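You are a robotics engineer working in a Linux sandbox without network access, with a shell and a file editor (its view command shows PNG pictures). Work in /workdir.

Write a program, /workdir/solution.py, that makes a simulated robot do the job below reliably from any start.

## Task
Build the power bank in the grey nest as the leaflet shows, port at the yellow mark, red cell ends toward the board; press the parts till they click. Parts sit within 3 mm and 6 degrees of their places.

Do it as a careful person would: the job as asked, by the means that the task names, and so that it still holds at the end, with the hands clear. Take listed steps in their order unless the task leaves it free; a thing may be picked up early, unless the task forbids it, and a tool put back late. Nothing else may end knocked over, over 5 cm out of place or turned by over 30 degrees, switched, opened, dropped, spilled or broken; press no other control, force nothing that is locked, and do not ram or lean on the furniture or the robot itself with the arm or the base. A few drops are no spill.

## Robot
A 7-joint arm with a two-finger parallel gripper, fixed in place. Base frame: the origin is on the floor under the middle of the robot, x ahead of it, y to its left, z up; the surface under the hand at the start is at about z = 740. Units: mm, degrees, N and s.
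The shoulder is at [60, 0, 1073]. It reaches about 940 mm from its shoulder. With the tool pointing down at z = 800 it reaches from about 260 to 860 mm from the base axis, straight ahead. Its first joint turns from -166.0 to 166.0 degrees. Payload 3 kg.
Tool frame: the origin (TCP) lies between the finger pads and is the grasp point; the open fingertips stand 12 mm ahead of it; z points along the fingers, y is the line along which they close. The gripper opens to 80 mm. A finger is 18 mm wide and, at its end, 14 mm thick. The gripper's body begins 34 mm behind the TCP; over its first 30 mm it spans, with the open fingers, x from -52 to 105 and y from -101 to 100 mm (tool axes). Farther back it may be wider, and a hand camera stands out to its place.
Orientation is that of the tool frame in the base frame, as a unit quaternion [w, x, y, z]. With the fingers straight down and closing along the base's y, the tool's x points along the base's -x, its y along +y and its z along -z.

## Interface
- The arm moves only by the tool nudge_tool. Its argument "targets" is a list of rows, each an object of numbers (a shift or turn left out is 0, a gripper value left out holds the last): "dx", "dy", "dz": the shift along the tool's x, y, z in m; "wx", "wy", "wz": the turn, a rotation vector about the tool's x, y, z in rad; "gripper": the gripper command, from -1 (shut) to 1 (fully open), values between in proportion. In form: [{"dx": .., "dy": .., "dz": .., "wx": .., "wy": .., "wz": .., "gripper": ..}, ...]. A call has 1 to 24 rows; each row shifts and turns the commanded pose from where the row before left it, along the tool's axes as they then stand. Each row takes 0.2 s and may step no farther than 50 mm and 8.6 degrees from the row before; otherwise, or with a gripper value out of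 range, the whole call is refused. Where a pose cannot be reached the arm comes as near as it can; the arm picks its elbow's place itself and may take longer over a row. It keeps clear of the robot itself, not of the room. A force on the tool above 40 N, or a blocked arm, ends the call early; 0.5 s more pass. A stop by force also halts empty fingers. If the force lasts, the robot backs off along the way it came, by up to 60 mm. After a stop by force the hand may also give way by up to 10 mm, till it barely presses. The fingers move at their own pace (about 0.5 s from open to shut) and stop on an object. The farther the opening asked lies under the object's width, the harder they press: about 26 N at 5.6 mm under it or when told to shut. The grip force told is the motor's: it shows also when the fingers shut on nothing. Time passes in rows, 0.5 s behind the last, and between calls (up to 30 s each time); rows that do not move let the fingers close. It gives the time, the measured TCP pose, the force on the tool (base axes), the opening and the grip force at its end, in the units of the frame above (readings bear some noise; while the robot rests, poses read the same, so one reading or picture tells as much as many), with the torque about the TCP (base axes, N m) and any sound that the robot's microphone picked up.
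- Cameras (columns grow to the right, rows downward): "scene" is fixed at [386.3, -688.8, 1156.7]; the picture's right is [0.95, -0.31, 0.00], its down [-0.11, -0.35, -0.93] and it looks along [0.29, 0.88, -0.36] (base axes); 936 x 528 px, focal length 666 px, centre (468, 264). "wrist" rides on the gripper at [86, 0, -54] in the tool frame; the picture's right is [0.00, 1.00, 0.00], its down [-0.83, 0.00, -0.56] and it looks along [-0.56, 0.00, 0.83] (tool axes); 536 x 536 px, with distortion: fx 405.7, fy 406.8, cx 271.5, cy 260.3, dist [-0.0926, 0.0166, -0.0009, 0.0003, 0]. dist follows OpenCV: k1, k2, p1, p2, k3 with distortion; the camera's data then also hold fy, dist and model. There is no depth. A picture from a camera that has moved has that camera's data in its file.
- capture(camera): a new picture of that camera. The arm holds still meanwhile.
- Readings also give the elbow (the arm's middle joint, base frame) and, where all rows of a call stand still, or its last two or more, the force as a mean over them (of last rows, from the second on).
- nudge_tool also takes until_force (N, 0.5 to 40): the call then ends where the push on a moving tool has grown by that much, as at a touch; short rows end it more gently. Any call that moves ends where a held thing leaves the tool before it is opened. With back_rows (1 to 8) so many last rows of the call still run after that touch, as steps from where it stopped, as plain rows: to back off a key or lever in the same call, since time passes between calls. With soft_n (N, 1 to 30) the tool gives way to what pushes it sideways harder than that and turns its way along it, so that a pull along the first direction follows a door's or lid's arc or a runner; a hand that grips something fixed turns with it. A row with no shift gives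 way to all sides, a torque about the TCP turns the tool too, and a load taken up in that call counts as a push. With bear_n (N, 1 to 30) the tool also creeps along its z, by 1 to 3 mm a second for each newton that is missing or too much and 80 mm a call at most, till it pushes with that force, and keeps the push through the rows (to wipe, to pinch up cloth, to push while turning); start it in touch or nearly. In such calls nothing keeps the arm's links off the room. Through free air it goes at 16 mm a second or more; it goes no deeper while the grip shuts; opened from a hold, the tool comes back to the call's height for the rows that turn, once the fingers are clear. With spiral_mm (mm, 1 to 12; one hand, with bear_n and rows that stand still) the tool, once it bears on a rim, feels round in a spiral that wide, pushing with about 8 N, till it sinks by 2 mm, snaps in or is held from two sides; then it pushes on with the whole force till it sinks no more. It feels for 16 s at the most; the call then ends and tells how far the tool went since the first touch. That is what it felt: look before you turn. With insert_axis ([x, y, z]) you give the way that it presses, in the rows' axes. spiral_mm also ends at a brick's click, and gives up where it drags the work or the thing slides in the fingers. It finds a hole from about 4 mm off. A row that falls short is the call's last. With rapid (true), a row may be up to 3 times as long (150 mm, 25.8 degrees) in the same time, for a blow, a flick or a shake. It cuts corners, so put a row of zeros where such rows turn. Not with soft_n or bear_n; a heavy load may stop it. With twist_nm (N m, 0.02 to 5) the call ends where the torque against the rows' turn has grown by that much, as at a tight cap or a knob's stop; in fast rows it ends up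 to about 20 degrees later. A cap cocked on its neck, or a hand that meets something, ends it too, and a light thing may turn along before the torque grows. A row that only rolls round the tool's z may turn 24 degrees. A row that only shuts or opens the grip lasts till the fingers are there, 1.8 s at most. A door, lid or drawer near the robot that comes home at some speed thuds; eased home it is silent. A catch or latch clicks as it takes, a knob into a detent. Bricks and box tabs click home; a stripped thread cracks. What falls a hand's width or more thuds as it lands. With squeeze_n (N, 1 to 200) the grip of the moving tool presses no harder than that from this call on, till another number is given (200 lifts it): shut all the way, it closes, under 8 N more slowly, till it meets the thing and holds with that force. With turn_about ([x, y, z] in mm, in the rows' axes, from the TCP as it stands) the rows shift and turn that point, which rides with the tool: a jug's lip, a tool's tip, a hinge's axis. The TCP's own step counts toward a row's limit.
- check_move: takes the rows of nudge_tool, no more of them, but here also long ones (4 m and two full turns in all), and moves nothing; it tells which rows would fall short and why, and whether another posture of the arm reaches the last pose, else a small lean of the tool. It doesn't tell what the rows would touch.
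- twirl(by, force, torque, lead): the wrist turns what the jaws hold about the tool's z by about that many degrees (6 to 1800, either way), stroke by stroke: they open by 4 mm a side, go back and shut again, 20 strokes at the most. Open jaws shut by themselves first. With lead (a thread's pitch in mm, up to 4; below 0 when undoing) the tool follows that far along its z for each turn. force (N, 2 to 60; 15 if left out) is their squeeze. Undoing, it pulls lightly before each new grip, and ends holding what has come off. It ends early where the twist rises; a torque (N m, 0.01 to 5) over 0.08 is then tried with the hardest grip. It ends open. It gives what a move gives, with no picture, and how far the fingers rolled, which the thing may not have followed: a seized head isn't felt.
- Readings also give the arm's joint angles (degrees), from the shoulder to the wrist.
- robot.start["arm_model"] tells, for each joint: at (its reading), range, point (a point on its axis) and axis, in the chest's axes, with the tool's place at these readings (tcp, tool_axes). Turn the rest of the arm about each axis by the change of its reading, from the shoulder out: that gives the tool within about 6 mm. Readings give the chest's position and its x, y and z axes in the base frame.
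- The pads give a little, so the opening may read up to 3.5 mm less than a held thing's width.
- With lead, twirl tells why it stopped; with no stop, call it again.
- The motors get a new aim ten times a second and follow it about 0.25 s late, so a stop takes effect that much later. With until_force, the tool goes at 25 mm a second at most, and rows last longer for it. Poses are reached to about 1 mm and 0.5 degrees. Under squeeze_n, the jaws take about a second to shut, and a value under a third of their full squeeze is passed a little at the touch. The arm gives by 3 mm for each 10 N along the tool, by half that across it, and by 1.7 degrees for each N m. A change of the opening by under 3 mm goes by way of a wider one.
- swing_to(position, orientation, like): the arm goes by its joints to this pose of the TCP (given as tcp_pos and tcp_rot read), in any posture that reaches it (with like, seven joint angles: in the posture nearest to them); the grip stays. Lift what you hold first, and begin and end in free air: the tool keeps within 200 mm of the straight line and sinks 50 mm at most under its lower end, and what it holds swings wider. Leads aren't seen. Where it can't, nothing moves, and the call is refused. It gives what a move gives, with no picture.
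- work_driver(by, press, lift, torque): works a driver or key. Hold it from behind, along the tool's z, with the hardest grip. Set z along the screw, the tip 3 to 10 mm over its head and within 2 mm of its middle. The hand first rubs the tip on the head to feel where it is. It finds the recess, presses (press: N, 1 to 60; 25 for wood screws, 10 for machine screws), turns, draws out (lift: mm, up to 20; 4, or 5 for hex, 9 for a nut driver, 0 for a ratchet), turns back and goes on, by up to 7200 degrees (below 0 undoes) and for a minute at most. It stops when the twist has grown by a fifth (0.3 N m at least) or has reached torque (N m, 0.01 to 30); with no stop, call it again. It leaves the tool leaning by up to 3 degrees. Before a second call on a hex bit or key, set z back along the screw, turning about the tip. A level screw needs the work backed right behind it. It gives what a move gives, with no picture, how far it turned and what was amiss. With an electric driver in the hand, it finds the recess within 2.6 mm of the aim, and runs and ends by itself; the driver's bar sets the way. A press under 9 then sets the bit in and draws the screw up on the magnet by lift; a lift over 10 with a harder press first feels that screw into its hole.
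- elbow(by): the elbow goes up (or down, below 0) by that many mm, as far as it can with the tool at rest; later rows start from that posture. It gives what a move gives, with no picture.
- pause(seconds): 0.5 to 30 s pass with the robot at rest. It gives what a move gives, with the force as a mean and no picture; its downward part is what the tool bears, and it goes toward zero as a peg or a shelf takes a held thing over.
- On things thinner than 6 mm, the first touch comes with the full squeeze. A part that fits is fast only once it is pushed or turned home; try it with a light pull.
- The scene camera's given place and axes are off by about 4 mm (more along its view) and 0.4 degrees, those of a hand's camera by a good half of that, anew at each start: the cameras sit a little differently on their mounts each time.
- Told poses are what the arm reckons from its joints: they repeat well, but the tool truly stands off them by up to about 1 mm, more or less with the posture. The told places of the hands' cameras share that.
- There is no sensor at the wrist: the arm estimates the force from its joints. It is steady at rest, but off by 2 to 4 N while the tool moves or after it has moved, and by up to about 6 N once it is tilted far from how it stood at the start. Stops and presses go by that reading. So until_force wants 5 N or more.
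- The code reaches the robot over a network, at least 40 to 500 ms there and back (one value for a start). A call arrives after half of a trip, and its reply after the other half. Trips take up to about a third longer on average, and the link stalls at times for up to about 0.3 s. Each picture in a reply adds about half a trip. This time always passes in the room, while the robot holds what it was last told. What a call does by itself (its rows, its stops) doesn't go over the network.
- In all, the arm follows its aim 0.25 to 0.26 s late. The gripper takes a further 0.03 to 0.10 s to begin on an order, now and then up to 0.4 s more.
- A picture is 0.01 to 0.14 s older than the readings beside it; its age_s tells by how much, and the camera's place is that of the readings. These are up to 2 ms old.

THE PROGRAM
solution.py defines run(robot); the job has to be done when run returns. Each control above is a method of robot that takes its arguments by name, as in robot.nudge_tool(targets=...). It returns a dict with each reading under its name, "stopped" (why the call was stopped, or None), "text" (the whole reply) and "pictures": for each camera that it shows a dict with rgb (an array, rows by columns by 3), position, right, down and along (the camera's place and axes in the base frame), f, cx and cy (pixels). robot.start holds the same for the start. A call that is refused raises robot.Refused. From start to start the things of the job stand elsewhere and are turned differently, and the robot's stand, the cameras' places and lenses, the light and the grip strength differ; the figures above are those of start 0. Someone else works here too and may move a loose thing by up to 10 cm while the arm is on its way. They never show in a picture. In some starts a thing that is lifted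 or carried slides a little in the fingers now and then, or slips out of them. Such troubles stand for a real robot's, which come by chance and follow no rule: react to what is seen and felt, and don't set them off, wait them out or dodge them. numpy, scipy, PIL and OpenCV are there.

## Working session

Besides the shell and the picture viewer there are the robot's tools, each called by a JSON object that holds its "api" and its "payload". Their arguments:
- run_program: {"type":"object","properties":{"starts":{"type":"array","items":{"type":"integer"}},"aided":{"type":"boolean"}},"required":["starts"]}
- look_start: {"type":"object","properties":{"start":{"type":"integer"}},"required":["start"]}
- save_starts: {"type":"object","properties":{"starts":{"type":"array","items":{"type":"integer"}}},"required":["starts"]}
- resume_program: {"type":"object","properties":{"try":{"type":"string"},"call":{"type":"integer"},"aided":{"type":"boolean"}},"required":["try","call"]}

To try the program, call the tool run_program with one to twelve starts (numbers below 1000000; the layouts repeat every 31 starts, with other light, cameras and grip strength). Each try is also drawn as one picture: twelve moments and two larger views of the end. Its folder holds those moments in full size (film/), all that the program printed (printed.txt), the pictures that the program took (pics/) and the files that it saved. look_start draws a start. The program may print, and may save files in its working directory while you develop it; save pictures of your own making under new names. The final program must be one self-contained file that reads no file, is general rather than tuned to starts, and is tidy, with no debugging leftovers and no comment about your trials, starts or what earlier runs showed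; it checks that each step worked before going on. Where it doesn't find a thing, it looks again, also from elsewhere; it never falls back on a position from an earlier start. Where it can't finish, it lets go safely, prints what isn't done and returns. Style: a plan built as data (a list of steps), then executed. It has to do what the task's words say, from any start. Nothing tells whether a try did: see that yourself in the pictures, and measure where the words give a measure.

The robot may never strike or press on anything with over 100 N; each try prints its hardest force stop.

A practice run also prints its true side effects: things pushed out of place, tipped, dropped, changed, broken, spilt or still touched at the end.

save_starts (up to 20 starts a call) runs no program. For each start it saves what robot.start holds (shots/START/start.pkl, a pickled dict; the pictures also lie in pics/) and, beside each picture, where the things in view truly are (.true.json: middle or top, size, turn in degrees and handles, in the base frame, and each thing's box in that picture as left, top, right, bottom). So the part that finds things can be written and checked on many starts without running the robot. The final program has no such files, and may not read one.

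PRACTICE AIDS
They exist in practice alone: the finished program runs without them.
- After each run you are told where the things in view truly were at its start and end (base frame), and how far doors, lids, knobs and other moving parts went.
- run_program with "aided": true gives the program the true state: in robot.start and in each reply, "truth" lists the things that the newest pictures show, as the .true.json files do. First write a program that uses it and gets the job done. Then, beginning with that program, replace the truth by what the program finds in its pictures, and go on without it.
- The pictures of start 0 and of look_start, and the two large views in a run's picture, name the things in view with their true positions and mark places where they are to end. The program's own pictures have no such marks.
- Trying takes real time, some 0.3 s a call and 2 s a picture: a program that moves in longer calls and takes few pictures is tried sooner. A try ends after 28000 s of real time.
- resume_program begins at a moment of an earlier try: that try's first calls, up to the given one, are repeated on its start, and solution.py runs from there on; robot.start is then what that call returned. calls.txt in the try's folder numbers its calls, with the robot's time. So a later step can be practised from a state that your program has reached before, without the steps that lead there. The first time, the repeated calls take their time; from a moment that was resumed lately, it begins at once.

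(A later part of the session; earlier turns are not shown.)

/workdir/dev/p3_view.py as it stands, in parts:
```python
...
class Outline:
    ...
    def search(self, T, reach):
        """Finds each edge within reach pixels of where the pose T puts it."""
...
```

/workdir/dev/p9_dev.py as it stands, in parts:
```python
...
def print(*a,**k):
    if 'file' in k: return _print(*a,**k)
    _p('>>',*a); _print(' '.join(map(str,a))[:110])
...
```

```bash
                            for cost, pitch in zip(costs, pitches) for roll in (0, 4, -4, 8, -8, 12, -12, 16, -16)
                            if grip.width * np.sin(np.radians(abs(roll))) < 10]
        others = self.bench.obstacles(part)
        for _, grip, level, pitch, roll in sorted(options, key=lambda option: option[0]):
            aimed = level @ turn(X, roll) @ turn(Y, np.degrees(pitch)) @ shift(z=grip.bite - TIP)
            if not self.arm.reaches(aimed, 6):
                continue
            for opening in (min(80, grip.width + 12), grip.width + 7):
                hand = apply(aimed, hand_points(opening))
                lift = max(0, TABLE_Z + 1 - hand[:, 2].min())
                hand, tool = hand + lift * Z, raised(aimed, lift)
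                if (lift <= 8 * abs(np.sin(pitch)) and distance(hand, others) > 1.5
                        and distance(hand, [(kind.solids, part.pose)]) > 0.5 and self.bench.clear_of_leaflet(hand)
                        and distance(hand - 15 * tool[:3, 2], others) > 1.5):
                    yield Grasp(grip, inv(part.pose) @ tool, opening)
                    break

    def direct_grasp(self, part, step):
        """A grasp that lets the part be fitted without putting it down, or None."""
        return next((grasp for grasp in islice(self.grasps(part), 60)
                     if self.seating(step, grasp.grip, grasp.in_hand())), None)

    def seating(self, step, grip, in_hand):
        """How a part held like this gets to its seat: (seat, its symmetry there, height to let go), or None."""
        if not grip.fitting:
            return None
        kind, seat = step.kind, self.bench.free_seats(step)[0]
        tools = [self.bench.base @ seat @ S @ inv(in_hand) for S in kind.symmetries]
        leans = np.array([np.linalg.norm(lean_of(T)) for T in tools])
        costs = leans + [abs(self.arm.wrist_turn(T) - 80) / 40 for T in tools]
        points, obstacles = hand_points(grip.width + RELEASE), self.bench.obstacles()
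        for k in np.argsort(costs)[:8]:
            hand = apply(tools[k], points)
            if leans[k] < 30 and self.arm.reaches(tools[k], 2) and self.bench.clear_of_leaflet(hand):
                for height in np.arange(0, kind.gap + 0.1, 0.5):
                    if distance(hand + height * Z, obstacles) > 0.3:
                        return seat, kind.symmetries[k], height
        return None

    def parking(self, step, grip, in_hand):
        """Where to put the held part so that it can be taken in a better way: (its pose, the tool's), or None."""
        arm, kind = self.arm, step.kind
        ring = np.vstack([lathe(0, 0, [(r, TABLE_Z)], 24) for r in np.arange(5, kind.size / 2 + 36, 8)])
        spots = [arm.shoulder[:2] + r * np.array([np.cos(a), np.sin(a)])
                 for r in range(440, 721, 35) for a in np.radians(np.arange(-32, 45, 4))]
        spots = sorted((spot for spot in spots if self.bench.bare(ring + [*spot, 0])),
                       key=lambda spot: np.linalg.norm(spot - arm.tool[:2, 3]))
        points, obstacles = hand_points(min(80, grip.width + 8)), self.bench.obstacles()
        for rest in kind.rests:
            holds = [rest @ S @ inv(in_hand) for S in kind.symmetries]
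            holds = [T for T in holds if T[2, 2] < -0.55 and apply(T, points)[:, 2].min() > 0.3]
            if not holds:
                continue
            hold = min(holds, key=lambda T: T[2, 2])
            for spot, angle in product(spots[:40], (0, 30, -30, 60, -60, 90, -90, 135, -135, 180)):
                place = shift(*spot, TABLE_Z) @ turn(Z, heading(arm.tool) - heading(hold) + angle)
                hand = apply(place @ hold, points)
                if (arm.reaches(place @ hold, 12) and distance(hand, obstacles) > 3 and self.bench.clear_of_leaflet(hand)
                        and (rest is not kind.rests[0] or self.direct_grasp(Part(kind, place @ rest), step))):
                    return place @ rest, place @ hold
        return None


E
cat > p7_job.py <<'E'
# ---------------------------------------------------------------- the job

class Unfinished(Exception):
    """The job cannot go on."""


class Retry(Exception):
    """A part is not where or how it should be; it has to be looked for again."""


class Job:
    def __init__(self, robot):
        self.arm, self.bench = Arm(robot), Bench()
        self.planner = Planner(self.arm, self.bench)
        self.held = self.grasp = self.in_hand = None
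        self.trail = []     # places where the part in work has last been

    # ---- getting about

    def go(self, goal, step, **options):
        if not self.arm.move(goal, step, **options):
            raise Retry(self.arm.stopped)

    def travel(self, goal, opening=None):
        """Lifts, crosses above everything on the table and comes down at goal."""
        arm, roof = self.arm, self.bench.roof()
        points = hand_points(max(arm.opening, opening or 0))
        if self.held:
            points = np.vstack([points] + [apply(self.in_hand, body.corners) for body in self.held.kind.solids])

        def lifted(T):
            return raised(T, max(0, roof - apply(T, points)[:, 2].min()))

        def drawn_in(T, by):
            return pose(-by * unit((T[:3, 3] - arm.shoulder) * [1, 1, 0])) @ T

        start, end = lifted(arm.tool), lifted(goal)
        for out, back in [(0, 0), (70, 0), (0, 70), (70, 70), (150, 150), (240, 240)]:
            stops = [start] + [drawn_in(T, by) for T, by in ((start, out), (end, back)) if by] + [end]
            path = [lifted(T) for a, b in zip(stops, stops[1:]) for T in arm.between(a, b, 20 if self.held else 40)]
            if all(arm.stretch(T) < LONGEST_REACH and self.bench.clear_of_leaflet(apply(T, points)) for T in path[:-1]):
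                break
        if start[2, 3] - arm.tool[2, 3] > 2:
            self.go(start, 15, still=0)
        if not arm.follow(path + arm.between(end, goal, 15), opening):
            raise Retry(arm.stopped)

    def look_from(self, tool):
        self.travel(tool, 80)
        return self.arm.look()

    def overview(self, bearing, radius, height=290):
        return self.look_from(shift(*self.arm.shoulder[:2], TABLE_Z + height) @ turn(Z, bearing) @ shift(radius)
                              @ turn(Y, 12) @ DOWN)

    # ---- finding things

    def survey(self):
        """Finds the leaflet, the nest and the parts, and calibrates the camera."""
        bench, views = self.bench, []
        for bearings, radius in (((-24, -2, 20, 42), 470), ((60, 30, 8, -14, -45), 400)):
            views += [self.overview(bearing, radius) for bearing in bearings]
            bench.leaflet = find_leaflet(views)
            nest = find_nest(views, bench.leaflet)
            if nest is not None and bench.leaflet:
                break
        if nest is None:
            raise Unfinished("the nest was not found")
        close = [self.look_from(tool)
                 for range_, angle, tilt in [(230, 170, -10), (200, 90, 0), (200, 0, 15), (220, 0, -25), (200, -85, 0)]
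                 for tool in islice(self.planner.viewpoints(nest[:3, 3] + 9 * Z, range_, [angle], [tilt, tilt / 2, 0]), 1)]
        nest, self.arm.camera_error, agrees = calibrate(close + views, nest)
        if agrees < 0.5:
            raise Unfinished("the nest could not be measured")
        bench.home, bench.nest, bench.base = nest, nest, nest @ SHELL_IN_NEST
        bench.take_stock(views)

    def lookouts(self):
        """Views round the places where a lost part has been, then of the whole table."""
        for turns in ((0, 45, -45), (90, -90, 170)):
            for point in self.trail[::-1]:
                for tool in islice(self.planner.viewpoints(np.array([*point[:2], TABLE_Z]), 280, turns), 1):
                    yield self.look_from(tool)
        for (radius, height), bearing in product(((470, 290), (590, 220), (340, 250)), (-42, -22, -2, 18, 38, 55)):
            yield self.overview(bearing, radius, height)

    def search(self, kind):
        """A loose part of a kind; one that has gone astray comes before those that are known."""
        bench, tried = self.bench, []
        known = sorted((p for p in bench.loose if p.kind is kind), key=lambda p: self.arm.stretch(p.pose @ DOWN))
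        if known and not self.trail:
            return known[0]
        for view in self.lookouts():
            view.expect(bench.scenery())
            spots = spots_of(view, kind, bench.leaflet)
            for spot in sorted(spots, key=lambda s: np.linalg.norm(s - (self.trail or [bench.nest[:3, 3]])[-1])):
                if all(np.linalg.norm(spot - other) > 8 for other in tried):
                    tried.append(spot)
                    part = self.inspect(kind, spot)
                    if part:
                        bench.loose = [p for p in bench.loose if np.linalg.norm(p.centre - part.centre) > 8] + [part]
                        return part
        if not known:
            raise Unfinished(f"no loose {kind.name} was found")
        return known[0]

    def inspect(self, kind, spot):
        """Looks at a spot from two sides. Returns the part that lies there, however it lies, or None."""
        views, points, scenery = [], [], self.bench.scenery()
        for tool in self.planner.viewpoints(spot, 130 + kind.size / 2):
            if len(views) < 2 and all((tool @ MOUNT)[:3, 2] @ view.camera[:3, 2] < 0.92 for view in views):
                view = self.look_from(tool)
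                view.expect(scenery)
                near = [s for s in spots_of(view, kind, self.bench.leaflet) if np.linalg.norm(s - spot) < 45]
                if not near and not views:
                    return None
                views.append(view)
                points.append(min(near, key=lambda s: np.linalg.norm(s - spot), default=spot))
        if not views:
            return None
        middle = crossing(views, points)
        flat = locate(views, kind, middle, lying(kind, kind.rests), True, scenery)
        askew = locate(views, kind, middle, fallen(kind), False, scenery)
        part, agrees, _ = flat if flat[2] > 0.88 * askew[2] else askew
        return part if agrees > 0.5 else None

    # ---- handling parts

    def pick(self, part, step):
        """Takes a part, by a grasp that lets it be fitted if there is one."""
        arm, name, prior, views = self.arm, part.kind.name, part.pose, []
        for _ in range(5):
            grasp = self.planner.direct_grasp(part, step) or next(self.planner.grasps(part), None)
            if grasp is None:
                raise Retry(f"the {name} cannot be reached")
            hover = raised(part.pose @ grasp.tool @ shift(z=-20), 28)
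            if views and np.abs(untwist(inv(hover) @ arm.tool)).max() < 8:
                break
            self.travel(hover, grasp.opening)
            views = [arm.look()]
            if not self.bench.measure(part, prior, views, (10, 6, 4, 2)):
                raise Retry(f"the {name} is no longer where it was")
        for back in (16, 0):
            goal = part.pose @ grasp.tool @ shift(z=-back)
            self.go(goal, 8, opening=grasp.opening, until_force=10)
            arm.trim(goal, 0.6)
            views.append(arm.look())
            if not self.bench.measure(part, prior, views, (4, 2)):
                raise Retry(f"the {name} is no longer where it was")
        self.grasp = replace(grasp, tool=inv(part.pose) @ arm.tool)
        self.in_hand = self.grasp.in_hand()
        arm.grip(0)
        if not grasp.grip.width - 5 < arm.opening < grasp.grip.width + 2.5:
            arm.grip(grasp.opening)
            raise Retry(f"the fingers did not close properly on the {name}")
        self.bench.loose.remove(part)
        self.held = part
        self.go(raised(arm.tool, 20), 6)
        self.check_hold(arm.look())

    def check_hold(self, view):
        """Measures how the held part sits between the fingers, where it may have slid or swung."""
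        kind, tool = self.held.kind, view.tool
        expected, others = tool @ self.grasp.in_hand(), self.bench.scenery()
        T, agrees = fit_part([view], kind, expected, (0.4, 0.5, 0.6, 1, 3, 1), others, tool, start=tool @ self.in_hand)
        if agrees < 0.45:
            raise Retry(f"the {kind.name} is not seen in the hand")
        self.in_hand = inv(tool) @ T

    def let_go(self, room, T):
        """Opens and lifts the hand; the part is then taken to lie loose at T."""
        part, self.held = self.held, None
        part.pose = T
        self.bench.loose.append(part)
        self.trail.append(part.centre)
        self.arm.grip(min(80, self.grasp.grip.width + room))
        self.go(raised(self.arm.tool, 25), 8)

    def set_aside(self, step):
        """Puts the held part on a free spot of the table."""
        places = self.planner.parking(step, self.grasp.grip, self.in_hand)
        if places is None:
            raise Unfinished(f"there is no free spot for the {step.kind.name}")
        T, tool = places
        self.travel(raised(tool, 30))
        if self.arm.move(raised(tool, 6), 5, until_force=12) and self.arm.trim(raised(tool, 6), 0.8):
            self.arm.move(raised(tool, -0.8), 1.5, until_force=12)
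        self.check_grip()
        self.held.flat = True
        self.let_go(8, T)

    def check_grip(self):
        if self.arm.opening < 3:
            raise Retry(f"the {self.held.kind.name} has left the hand")

    def insert(self, step):
        """Lowers the held part into its seat and lets go. Tells whether its hold allowed that."""
        arm, bench, part, grip = self.arm, self.bench, self.held, self.grasp.grip
        for clearance in (22, 10, 8):
            plan = self.planner.seating(step, grip, self.in_hand)
            if plan is None:
                return False
            seat, symmetry, height = plan
            goal = bench.base @ seat @ symmetry @ inv(self.in_hand)
            above = raised(goal, step.proud + clearance)
            if clearance == 8:
                break
            if clearance == 22:
                self.travel(above)
            else:
                self.go(above, 6, until_force=10)
            view = arm.look()
            self.check_hold(view)
            bench.measure_build(view, [(part.kind.shape, view.tool @ self.in_hand)])
        if not arm.trim(above, 0.3):
            raise Retry(arm.stopped)
        arm.move(raised(goal, max(height, step.proud - 2) if height or step.proud else -3), 1.0, until_force=12)
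        self.check_grip()
        part.flat = False
        self.let_go(RELEASE, raised(bench.base @ seat, step.proud))
        view = arm.look()
        part.pose, agrees = fit_part([view], part.kind, part.pose, (0.7, 0.7, 3, 3, 3, 2), bench.scenery(part))
        if agrees < 0.4 or bench.seat_of(part, step) is None:
            raise Retry(f"the {part.kind.name} does not stand in its seat")
        return True

    def press(self, part, step, clicks):
        """Presses a part home with the shut fingers, till it has clicked and feels low enough."""
        arm, bench = self.arm, self.bench
        seat = bench.seat_of(part, step)
        start = step.proud + 6
        for point, overtravel in step.presses:
            tops = [pose(apply(bench.base @ seat, point)) @ attitude(heading(bench.base) + yaw) @ shift(z=-TIP)
                    for yaw in (0, 180)]
            top = min(tops, key=lambda T: abs(arm.wrist_turn(T) - 60))
            self.travel(raised(top, start + 10), 0)
            self.go(raised(top, start), 5, until_force=10)
            arm.trim(raised(top, start), 0.6)
            if not arm.move(raised(top, -overtravel), (start + overtravel) / 20, until_force=34):
                arm.move(raised(top, -4), 2, until_force=20)
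            height = arm.tool[2, 3] - top[2, 3]
            self.go(raised(top, start + 20), 8)
            if height < 2.4 and (arm.clicks > clicks or not step.clicks):
                break
        if height >= 2.4:
            raise Retry(f"the {part.kind.name} stands {height:.1f} mm too high")
        if step.clicks and arm.clicks == clicks:
            print(f"{step.label}: it is down in its seat, but no click was heard")
        bench.loose.remove(part)
        bench.fitted.append((part.kind, seat, 0.0))

    def carry_out(self, step):
        self.trail, part, clicks, pressed = [], None, self.arm.clicks, False
        for _ in range(12):
            try:
                if self.held:
                    self.set_aside(step)
                if part not in self.bench.loose:
                    part = self.search(step.kind)
                self.trail = [part.centre]
                if pressed or self.bench.seat_of(part, step) is None:
                    pressed = False
                    self.pick(part, step)
                    if not self.insert(step):
                        continue
                pressed = True
                self.press(part, step, clicks)
                return
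            except Retry as reason:
                print(f"{step.label}: {reason}")
                if self.held and self.arm.opening < 3:
                    self.held = None
                    self.trail.append(self.arm.tool[:3, 3])
                if part in self.bench.loose:
                    self.bench.loose.remove(part)
        raise Unfinished(f"the {step.kind.name} would not go in")

    def stand_clear(self, step):
        """Puts down what is still held and lifts the open hand."""
        arm = self.arm
        with suppress(Unfinished, Retry):
            if self.held:
                self.set_aside(step)
        if self.held:
            arm.move(raised(arm.tool, TABLE_Z + TIP - arm.tool[2, 3]), 5, until_force=8)
            arm.grip(min(80, arm.opening + 8))
        arm.move(raised(arm.tool, 40), 10)
        arm.move(pose(-80 * unit((arm.tool[:3, 3] - arm.shoulder) * [1, 1, 0])) @ raised(arm.tool, 80), 30, opening=80)


def run(robot):
    job, pending = Job(robot), list(PLAN)
    try:
        job.survey()
        while pending:
            job.carry_out(pending[0])
            pending.pop(0)
    except (Unfinished, Retry, robot.Refused) as reason:
        print(f"Stopped: {reason}. Not done: {', '.join(step.label for step in pending)}.")
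    job.stand_clear(pending[0] if pending else None)
E
git mv 2>/dev/null; rm p6_job.py
python3 - <<'E'
s=open('/workdir/dev/p1_geom.py').read()
s=s.replace("from dataclasses import dataclass\n","from contextlib import suppress\nfrom dataclasses import dataclass, replace\nfrom itertools import islice, product\n")
open('/workdir/dev/p1_geom.py','w').write(s)
s=open('/workdir/dev/p2_parts.py').read()
s=s.replace('''    presses: list
    clicks: bool = True
''','''    presses: list
    proud: float = 0.0      # how high the part stands before it is pressed
    clicks: bool = True
''')
s=s.replace("CELL_SEATS, CELL_PRESSES)","CELL_SEATS, CELL_PRESSES, proud=6.5)")
s=s.replace("((1, 0, 14), 16)])","((1, 0, 14), 16)], proud=2.5)").replace("((12, 0, 18.4), 17)])","((12, 0, 18.4), 17)], proud=1.2)").replace("((0, 0, 13.4), 16)])","((0, 0, 13.4), 16)], proud=2.0)")
s=s.replace("TIP = 12.0\n","TIP = 12.0\nRELEASE = 3.2   # how much wider than a part the fingers open inside the build\n")
open('/workdir/dev/p2_parts.py','w').write(s)
E
sed -i 's/p5_arm.py p6_job.py/p5_arm.py p6_bench.py p7_job.py/' build.sh
cat > p9_dev.py <<'E'


# ======== dev hooks
import pickle, time, traceback, sys
_LOG=[]; _T0=time.time(); _PICS=[]; _TRUTH=[None]; _JOB=[None]; _CASES=[]
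_F=open('log.txt','w')
def _p(*a): print(*a,file=_F,flush=True)
_print=print
def print(*a,**k):
    if 'file' in k: return _print(*a,**k)
    _p('>>',*a); _print(' '.join(map(str,a))[:110])
def _f(T): return f"{np.round(T[:3,3],2).tolist()} yaw {heading(T):.2f} tilt {np.degrees(np.arccos(np.clip(T[2,2],-1,1))):.1f}"
_vo=Arm.view_of
def _view_of(self,picture):
    b=self.bias.copy(); v=_vo(self,picture); v.n=len(_PICS); _PICS.append((picture,self.opening,self.camera_error)); _p(f'  PIC {v.n} dbias {np.round(self.bias-b,2)}'); return v
Arm.view_of=_view_of
_fit=fit
def fit(views,shape,T,spread,others=(),axes=np.eye(4),reaches=(6,3,2),start=None):
    R,q=_fit(views,shape,T,spread,others,axes,reaches,start)
    f=sys._getframe(1)
    if f.f_code.co_name=='fit_part': f=f.f_back
    who=f.f_code.co_name
    name=next((k for k,v in KINDS.items() if v.shape is shape),'nest' if shape is NEST else 'whole')
    _LOG.append((views[-1].n,who,name,R,q))
    if who not in('locate','find_nest'):
        pv=pose(apply(T,shape.centre),axes[:3,:3]); _p(f'    fit {who} {name} pic {views[-1].n} q {q:.2f} d {np.round(untwist(inv(pv)@R@inv(T)@pv),2).tolist()} -> {_f(R)}')
    return R,q
_loc=locate
def locate(views,kind,middle,attitudes,flat,others):
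    r=_loc(views,kind,middle,attitudes,flat,others)
    _p(f'    locate {kind.name} pics {[v.n for v in views]} mid {np.round(middle).tolist()} n {len(attitudes)} flat {flat} q {r[1]:.2f} merit {r[2]:.0f}',r[0] and (np.round(r[0].centre,1).tolist(),_f(r[0].pose)))
    return r
def _tr(r): return [(t['name'][:7],t.get('centre'),t.get('yaw'),t.get('tilt')) for t in r if 'leaf' not in t['name']]
_listen=Arm.listen
def _li(self,reply):
    _listen(self,reply); self.truth=reply.get('truth',[])
    if 'pictures' in reply and 'tcp_pos' not in reply or sys._getframe(1).f_code.co_name=='look': _TRUTH.append((len(_PICS),self.truth))
    if reply.get('heard') or reply.get('stopped'): _p('  !!',reply.get('heard'),reply.get('stopped'))
Arm.listen=_li
_cal=calibrate
def calibrate(v,n):
    r=_cal(v,n); _p('CAL',_f(r[0]),np.round(untwist(r[1]),2),round(r[2],2)); return r
_note=Arm.note
def _nt(self,reply):
    _note(self,reply); self.reply=reply
Arm.note=_nt
_fo=Arm.follow
def _follow(self,poses,opening=None,still=3,**o):
    r=_fo(self,poses,opening,still,**o); f=sys._getframe(1)
    while f.f_code.co_name in('move','grip','go','_faulty'): f=f.f_back
    e=np.r_[self.tool[:3,3]-poses[-1][:3,3],untwist(pose(rotation=self.tool[:3,:3]@poses[-1][:3,:3].T))[3:]] if poses else np.zeros(0)
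    _p(f"  t{self.reply['time_s']} {f.f_code.co_name} n{len(poses)} at {np.round(self.tool[:3,3],1).tolist()} err {np.round(e,1).tolist()} F {self.force.tolist()} op {self.opening} {o or ''}"+(f" J {np.round(self.reply['joint angles']).astype(int).tolist()}" if f.f_code.co_name=='travel' else ''))
    return r
Arm.follow=_follow
def _wrap(name,show):
    g=getattr(Job,name)
    def w(self,*a,**k):
        _JOB[0]=self; r=g(self,*a,**k); show(self,r,*a); return r
    setattr(Job,name,w)
_wrap('survey',lambda s,r:_p('SURVEY',*[f'\n   {p.kind.name} {_f(p.pose)}' for p in s.bench.loose],'\n   leaflet',[(_f(l[1]),l[0].low,l[0].high) for l in s.bench.leaflet],'clutter',[np.round(c[0][0].centre[:2]).tolist() for c in s.bench.clutter]))
_wrap('pick',lambda s,r,p,st:_p('PICKED',p.kind.name,'lean',np.round(lean_of(s.arm.tool),1),'turn',round(s.arm.wrist_turn(s.arm.tool)),'stretch',round(s.arm.stretch(s.arm.tool)),'grip',s.grasp.grip.width,s.grasp.grip.point,s.grasp.grip.bite))
def _insp(s,r,k,spot):
    b=s.bench; _CASES.append(dict(kind=k.name,spot=spot,pic=len(_PICS)-1,nest=b.nest,parts=[(a.name,T) for a,T in b.parts()],truth=s.arm.truth,found=r and r.pose))
    _p('INSPECT',k.name,np.round(spot),r and (np.round(r.centre,1).tolist(),_f(r.pose),r.flat),'truth',[t for t in _tr(s.arm.truth) if np.linalg.norm(np.array(t[1])-spot)<50])
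_wrap('inspect',_insp)
_wrap('set_aside',lambda s,r,st:_p('ASIDE',st.label,_f(s.bench.loose[-1].pose)))
_wrap('carry_out',lambda s,r,st:_p('DONE',st.label,'clicks',s.arm.clicks,'cpu',round(time.process_time())))
_run=run
def run(robot):
    try: _run(robot)
    except Exception: traceback.print_exc(file=sys.stdout); traceback.print_exc(file=_F)
    pickle.dump((_PICS,_LOG),open('dev.pkl','wb')); pickle.dump((_TRUTH[1:],_CASES),open('truth.pkl','wb'))
E
./build.sh; export OMP_NUM_THREADS=1 OPENBLAS_NUM_THREADS=1; python3 -c "
import sol,time
for k in sol.KINDS.values():
    t=time.time(); print(k.name,len(sol.lying(k,k.rests)),len(sol.fallen(k)),round(time.time()-t,2))
"; python3 -m pyflakes sol.py
```

```text
lower shell 24 239 0.05
upper shell 24 241 0.05
cell 24 84 0.16
board 24 396 0.06
display 120 373 0.43
button 50 45 0.18
python3.13: No module named pyflakes
```

{"api": "run_program", "payload": {"starts": [0,2,3,4,6,7], "aided": true}}

```text
start 0: the program ran to its end; ended at 466 s after 227 calls; force stops 0; side effects: none; picture: runs/020_start0/film.png
truly, at the start (base frame, mm): lower shell middle [603.0, 339.0, 749.0], turned -137.0 degrees; circuit board middle [605.0, -47.0, 746.0], turned -137.0 degrees; battery cell middle [840.0, 288.0, 750.0], turned -11.0 degrees; battery cell middle [711.0, 444.0, 750.0], turned -80.0 degrees; display module middle [587.0, 126.0, 747.0], turned -2.0 degrees; upper shell middle [781.0, -25.0, 749.0], turned 136.0 degrees; push button middle [664.0, -243.0, 747.0], turned 67.0 degrees; small parts holder middle [640.0, -160.0, 744.0], turned -90.0 degrees
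truly, at the end (base frame, mm): lower shell middle [680.0, 139.0, 759.0], turned -90.0 degrees; display module middle [680.0, 107.0, 766.0], turned 90.0 degrees; upper shell middle [680.0, 139.0, 769.0], turned -90.0 degrees; push button middle [664.0, 108.0, 777.0], turned 128.0 degrees; small parts holder middle [640.0, -160.0, 744.0], turned -90.0 degrees; cell rest middle [755.0, 360.0, 743.0], turned -90.0 degrees; power bank leaflet middle [980.0, 38.0, 873.0], turned -90.0 degrees

start 2: the program ran to its end; ended at 421 s after 234 calls; force stops 0; side effects: none; picture: runs/020_start2/film.png
truly, at the start (base frame, mm): lower shell middle [542.0, 151.0, 749.0], turned 167.0 degrees; circuit board middle [575.0, -55.0, 746.0], turned -39.0 degrees; battery cell middle [711.0, 224.0, 752.0], turned -132.0 degrees; battery cell middle [823.0, 371.0, 750.0], turned 165.0 degrees; display module middle [765.0, -7.0, 747.0], turned -143.0 degrees; upper shell middle [700.0, -138.0, 749.0], turned -168.0 degrees; push button middle [532.0, -187.0, 747.0], turned 28.0 degrees; small parts holder middle [640.0, -260.0, 744.0], turned -90.0 degrees
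truly, at the end (base frame, mm): lower shell middle [680.0, 40.0, 759.0], turned -90.0 degrees; display module middle [680.0, 7.0, 766.0], turned -89.0 degrees; upper shell middle [681.0, 40.0, 770.0], turned -90.0 degrees; push button middle [664.0, 8.0, 777.0], turned 76.0 degrees; small parts holder middle [640.0, -260.0, 744.0], turned -90.0 degrees; cell rest middle [745.0, 272.0, 743.0], turned -118.0 degrees; power bank leaflet middle [942.0, 105.0, 873.0], turned -86.0 degrees
lower shell into the nest: the lower shell is no longer where it was

start 3: the program ran to its end; ended at 467 s after 259 calls; force stops 0; side effects: none; picture: runs/020_start3/film.png
truly, at the start (base frame, mm): lower shell middle [574.0, 408.0, 749.0], turned -136.0 degrees; circuit board middle [570.0, 86.0, 746.0], turned -96.0 degrees; battery cell middle [710.0, 319.0, 750.0], turned 160.0 degrees; battery cell middle [783.0, 204.0, 750.0], turned -90.0 degrees; display module middle [572.0, -118.0, 747.0], turned -27.0 degrees; upper shell middle [764.0, -8.0, 749.0], turned 93.0 degrees; push button middle [552.0, 193.0, 747.0], turned -155.0 degrees; small parts holder middle [640.0, -110.0, 744.0], turned -90.0 degrees
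truly, at the end (base frame, mm): lower shell middle [680.0, 190.0, 759.0], turned -90.0 degrees; display module middle [681.0, 158.0, 766.0], turned 90.0 degrees; upper shell middle [681.0, 190.0, 770.0], turned -90.0 degrees; push button middle [664.0, 158.0, 778.0], turned -126.0 degrees; small parts holder middle [640.0, -110.0, 744.0], turned -90.0 degrees; cell rest middle [755.0, 410.0, 743.0], turned -90.0 degrees; power bank leaflet middle [958.0, 251.0, 873.0], turned -82.0 degrees
first cell: stopped in row 7: the held thing left the tool; the commanded pose is now the measured one
upper shell: the upper shell does not stand in its seat

start 4: the program ran to its end; ended at 398 s after 221 calls; force stops 0; side effects: none; picture: runs/020_start4/film.png
truly, at the start (base frame, mm): lower shell middle [659.0, 407.0, 749.0], turned -92.0 degrees; circuit board middle [559.0, -76.0, 746.0], turned 170.0 degrees; battery cell middle [767.0, 378.0, 754.0], turned -61.0 degrees; battery cell middle [863.0, 283.0, 750.0], turned -130.0 degrees; display module middle [557.0, 164.0, 747.0], turned -86.0 degrees; upper shell middle [514.0, 55.0, 749.0], turned -110.0 degrees; push button middle [653.0, 72.0, 747.0], turned -73.0 degrees; small parts holder middle [690.0, -110.0, 744.0], turned -90.0 degrees
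truly, at the end (base frame, mm): lower shell middle [730.0, 190.0, 759.0], turned -90.0 degrees; display module middle [732.0, 158.0, 766.0], turned -92.0 degrees; upper shell middle [731.0, 190.0, 769.0], turned -90.0 degrees; push button middle [714.0, 159.0, 776.0], turned -27.0 degrees; small parts holder middle [690.0, -110.0, 744.0], turned -90.0 degrees; cell rest middle [786.0, 390.0, 743.0], turned -60.0 degrees; power bank leaflet middle [1021.0, 178.0, 873.0], turned -93.0 degrees
first cell: stopped in row 3: the held thing left the tool; the commanded pose is now the measured one

start 6: the program ran to its end; ended at 434 s after 233 calls; force stops 0; side effects: none; picture: runs/020_start6/film.png
truly, at the start (base frame, mm): lower shell middle [460.0, 191.0, 749.0], turned 145.0 degrees; circuit board middle [722.0, -71.0, 746.0], turned 157.0 degrees; battery cell middle [636.0, 419.0, 750.0], turned -41.0 degrees; battery cell middle [853.0, 240.0, 750.0], turned -123.0 degrees; display module middle [569.0, 23.0, 747.0], turned -58.0 degrees; upper shell middle [778.0, 74.0, 749.0], turned 72.0 degrees; push button middle [563.0, -32.0, 747.0], turned 0.0 degrees; small parts holder middle [640.0, -160.0, 744.0], turned -90.0 degrees
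truly, at the end (base frame, mm): lower shell middle [681.0, 140.0, 759.0], turned -90.0 degrees; display module middle [681.0, 107.0, 766.0], turned -89.0 degrees; upper shell middle [681.0, 140.0, 769.0], turned -90.0 degrees; push button middle [664.0, 108.0, 776.0], turned 48.0 degrees; cell rest middle [736.0, 293.0, 743.0], turned -73.0 degrees; small parts holder middle [640.0, -160.0, 744.0], turned -90.0 degrees; power bank leaflet middle [980.0, 115.0, 873.0], turned -90.0 degrees
second cell: the cell is no longer where it was

start 7: the program ran to its end; ended at 359 s after 206 calls; force stops 0; side effects: none; picture: runs/020_start7/film.png
truly, at the start (base frame, mm): lower shell middle [577.0, 343.0, 749.0], turned 67.0 degrees; circuit board middle [545.0, 214.0, 746.0], turned -160.0 degrees; battery cell middle [723.0, 327.0, 750.0], turned -165.0 degrees; battery cell middle [807.0, 472.0, 751.0], turned 114.0 degrees; display module middle [620.0, 25.0, 747.0], turned 171.0 degrees; upper shell middle [754.0, -151.0, 749.0], turned 173.0 degrees; push button middle [731.0, -7.0, 747.0], turned 171.0 degrees; small parts holder middle [640.0, -110.0, 744.0], turned -90.0 degrees
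truly, at the end (base frame, mm): lower shell middle [680.0, 189.0, 759.0], turned -90.0 degrees; display module middle [680.0, 157.0, 766.0], turned -91.0 degrees; upper shell middle [680.0, 189.0, 769.0], turned -90.0 degrees; push button middle [664.0, 158.0, 776.0], turned -143.0 degrees; small parts holder middle [640.0, -110.0, 744.0], turned -90.0 degrees; power bank leaflet middle [953.0, 201.0, 873.0], turned -92.0 degrees; cell rest middle [661.0, 468.0, 743.0], turned -74.0 degrees
```

```bash
cd /workdir/dev; cat > summ.py <<'E'
import sys,re,glob
# summ.py PREFIX : one block per run
for d in sorted(glob.glob(f'/workdir/runs/{sys.argv[1]}*'),key=lambda d:int(d.split('start')[1])):
    L=open(d+'/log.txt').read().split('\n'); out=[]; cur=[]; last=0
    for l in L:
        if 'fit insert' in l:
            m=re.search(r'q (\S+) d (\[.*?\])',l); v=eval(m[2]); cur.append(f"seat q{m[1]} [{v[0]:.1f} {v[1]:.1f} {v[2]:.1f}]")
        elif 'fit check_hold' in l:
            m=re.search(r'q (\S+) d (\[.*?\])',l); v=eval(m[2]); hold=f"hold q{m[1]} [{v[0]:.1f} {v[2]:.1f} {v[4]:.1f}]"
        elif ' insert ' in l and "force': 12" in l:
            m=re.search(r'err (\[.*?\]) F (\[.*?\])',l); v=eval(m[1]); F=eval(m[2]); cur.append(hold); cur.append(f"ins [{v[0]} {v[1]} {v[2]}] F{F[2]:.0f}")
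        elif ' press n2' in l and "force': 34" in l:
            m=re.search(r'at (\[.*?\]) err (\[.*?\]) F (\[.*?\])',l); cur.append(f"P z{eval(m[1])[2]} F{eval(m[3])[2]:.0f}")
        elif l.startswith('>>'): cur.append('<'+l.split(':',1)[1][:40]+'>')
        elif l.startswith('ASIDE'): cur.append('ASIDE')
        elif l.startswith('  !! snap'): cur.append('snap')
        elif l.startswith('DONE'): out.append(f"  {l[5:12]} "+' '.join(cur)); cur=[]
    print(d.split('/')[-1]); 
    for o in out+([' '.join(cur)] if cur else []):
        if len(sys.argv)<3 or sys.argv[2] in o: print(o)
E
python3 summ.py 020
```

```text
020_start0
  lower s hold q0.90 [0.1 -0.2 0.0] ins [0.6 0.4 3.5] F6 seat q0.93 [0.5 0.2 1.0] P z775.1 F16
  first c hold q0.59 [0.2 -0.6 5.8] ins [0.5 0.1 1.2] F5 seat q0.77 [0.2 0.1 0.7] snap P z785.3 F22
  second  ASIDE hold q0.67 [-0.3 0.1 2.5] ins [0.7 -0.3 2.1] F4 seat q0.81 [0.5 -0.3 0.5] snap P z785.0 F24
  circuit hold q0.62 [-0.1 -0.4 0.4] ins [0.5 -0.2 -0.1] F-1 seat q0.72 [0.3 -0.3 0.5] P z777.6 F18
  display hold q0.91 [-0.6 0.1 -0.9] ins [0.3 0.2 2.3] F7 seat q0.96 [0.4 -0.6 0.6] snap P z784.9 F24
  upper s hold q0.80 [-0.1 -0.0 -0.1] ins [0.7 0.7 0.6] F6 seat q0.88 [0.6 0.8 -0.8] snap P z790.0 F26
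  push bu hold q0.96 [-0.6 0.4 -0.8] ins [0.1 -0.2 0.9] F2 seat q1.00 [0.2 -0.3 -1.4] snap P z795.9 F22
020_start2
  lower s < the lower shell is no longer where it w> hold q0.88 [0.1 -0.3 0.1] ins [0.4 0.1 3.6] F10 seat q0.91 [0.0 -0.2 0.7] P z774.8 F15
  first c hold q0.85 [0.0 -0.2 -1.9] ins [0.3 0.1 2.3] F3 seat q0.95 [0.6 -0.1 0.9] snap P z785.0 F23
  second  ASIDE hold q0.58 [0.3 0.0 0.9] ins [-0.2 0.1 1.7] F3 seat q0.73 [-0.0 0.3 0.9] snap P z785.1 F22
  circuit hold q0.51 [0.4 -0.4 0.7] ins [0.3 0.1 0.1] F0 seat q0.47 [0.2 -0.5 -0.0] P z777.4 F17
  display hold q0.98 [-0.7 0.3 -1.1] ins [0.3 0.3 2.6] F5 seat q0.96 [-0.2 -0.4 1.8] snap P z784.7 F21
  upper s hold q0.82 [-0.2 0.1 0.0] ins [0.6 0.0 0.8] F3 snap seat q0.92 [0.7 0.1 -0.3] P z791.1 F6
  push bu hold q0.97 [-0.5 0.1 0.1] ins [0.6 0.1 0.7] F3 seat q1.00 [0.5 0.1 -0.5] snap P z794.9 F22
020_start3
  lower s hold q0.91 [-0.1 -0.2 -0.1] ins [0.4 -0.1 3.5] F5 seat q0.92 [0.6 0.3 0.8] P z775.8 F11
  first c < stopped in row 7: the held thing left t> hold q0.81 [0.0 2.5 5.3] ins [0.6 0.2 1.9] F5 seat q0.98 [0.7 0.1 0.1] snap P z785.9 F19
  second  hold q0.63 [0.5 -0.5 4.1] ins [-0.0 -0.2 1.5] F3 seat q0.90 [-0.1 -0.2 0.4] snap P z785.7 F19
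  circuit hold q0.50 [0.2 -0.1 -0.0] ins [-0.7 0.4 0.2] F-2 seat q0.72 [-0.2 0.2 0.6] P z777.6 F16
  display hold q0.86 [0.4 0.3 -0.7] ins [0.4 0.1 2.7] F4 seat q0.96 [0.4 -0.4 1.1] snap P z785.4 F16
  upper s hold q0.52 [-0.1 -0.2 0.0] ins [-0.6 -0.8 7.6] F3 seat q0.55 [-0.3 -0.7 5.7] < the upper shell does not stand in its s> hold q0.72 [0.3 -0.2 0.1] ins [0.3 0.2 1.1] F3 snap seat q0.85 [0.2 0.4 -0.5] P z791.5 F26
  push bu hold q0.88 [0.2 0.4 -0.4] ins [0.2 0.2 0.9] F1 seat q0.99 [0.1 0.3 -1.2] snap P z796.5 F22
020_start4
  lower s hold q0.92 [0.1 -0.2 0.1] ins [0.3 0.0 3.7] F7 seat q0.93 [0.1 0.5 1.2] P z775.6 F20
  first c hold q0.54 [0.5 -0.7 0.8] ins [-0.4 0.2 1.8] F3 < stopped in row 3: the held thing left t> snap P z785.4 F20
  second  hold q0.71 [0.1 -0.2 0.0] ins [-0.1 -0.8 1.3] F3 seat q0.79 [-0.2 -0.9 1.5] snap P z785.6 F22
  circuit hold q0.57 [0.1 -0.7 -0.4] ins [-0.5 0.0 0.5] F-0 seat q0.72 [-0.5 -0.9 0.3] P z777.4 F15
  display hold q0.80 [-0.5 0.1 0.9] ins [0.8 0.1 2.3] F5 seat q0.95 [0.6 -0.4 1.2] snap P z784.9 F24
  upper s hold q0.79 [-0.2 -0.3 0.1] ins [0.1 0.0 1.2] F3 seat q0.91 [0.0 0.0 -0.3] snap P z789.9 F24
  push bu hold q0.88 [-0.1 -0.1 0.1] ins [0.3 0.5 1.1] F3 seat q0.99 [0.7 1.1 -0.8] snap P z795.3 F23
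020_start6
  lower s hold q0.93 [0.1 -1.0 -0.1] ins [0.4 0.1 3.6] F2 seat q0.91 [0.6 0.3 0.9] P z775.3 F13
  first c hold q0.69 [0.1 -0.2 7.3] ins [-0.0 0.3 1.4] F3 seat q0.79 [0.1 0.3 0.6] snap P z785.8 F22
  second  < the cell is no longer where it was> hold q0.72 [0.5 -0.4 2.3] ins [0.5 -0.1 1.4] F4 seat q0.77 [1.0 -0.5 0.7] snap P z785.3 F22
  circuit hold q0.63 [0.2 -0.3 -0.1] ins [-0.1 -0.2 0.0] F1 seat q0.71 [0.6 -0.2 0.4] P z777.9 F19
  display hold q0.97 [-0.7 0.2 -1.1] ins [0.8 0.4 2.1] F7 seat q0.95 [0.7 0.0 0.5] snap P z785.0 F23
  upper s hold q0.92 [-0.3 -0.4 -0.3] ins [0.3 -0.1 0.7] F1 seat q0.98 [-0.3 0.2 -0.9] snap P z790.2 F25
  push bu hold q0.90 [-1.1 0.3 -0.8] ins [-0.3 -0.1 0.8] F1 seat q0.98 [1.0 1.1 -1.7] snap P z795.3 F24
020_start7
  lower s hold q0.87 [0.1 0.1 -0.1] ins [0.5 -0.0 4.1] F8 seat q0.91 [0.1 0.5 1.1] P z776.2 F17
  first c hold q0.79 [0.0 -0.1 6.8] ins [0.3 -0.1 1.9] F4 seat q0.98 [0.8 0.1 0.5] snap P z785.7 F23
  second  hold q0.90 [-0.1 -0.1 2.8] ins [0.1 0.3 1.8] F3 seat q0.98 [0.3 0.3 0.9] snap P z785.8 F20
  circuit hold q0.62 [0.2 -0.4 -0.1] ins [-0.4 -0.1 -0.1] F-0 seat q0.72 [-0.1 0.0 0.1] P z778.2 F17
  display hold q0.86 [-0.7 -0.1 -1.8] ins [0.1 -0.0 2.5] F6 seat q0.95 [0.2 -0.1 0.7] snap P z785.3 F21
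  upper s hold q0.84 [0.0 0.0 -0.1] ins [-0.1 -0.0 0.7] F1 seat q0.86 [0.3 0.6 -0.7] snap P z790.4 F26
  push bu hold q0.88 [-0.3 0.1 -0.4] ins [-0.4 -0.2 0.2] F-1 seat q0.94 [-0.2 0.2 -1.2] snap P z795.6 F20
```

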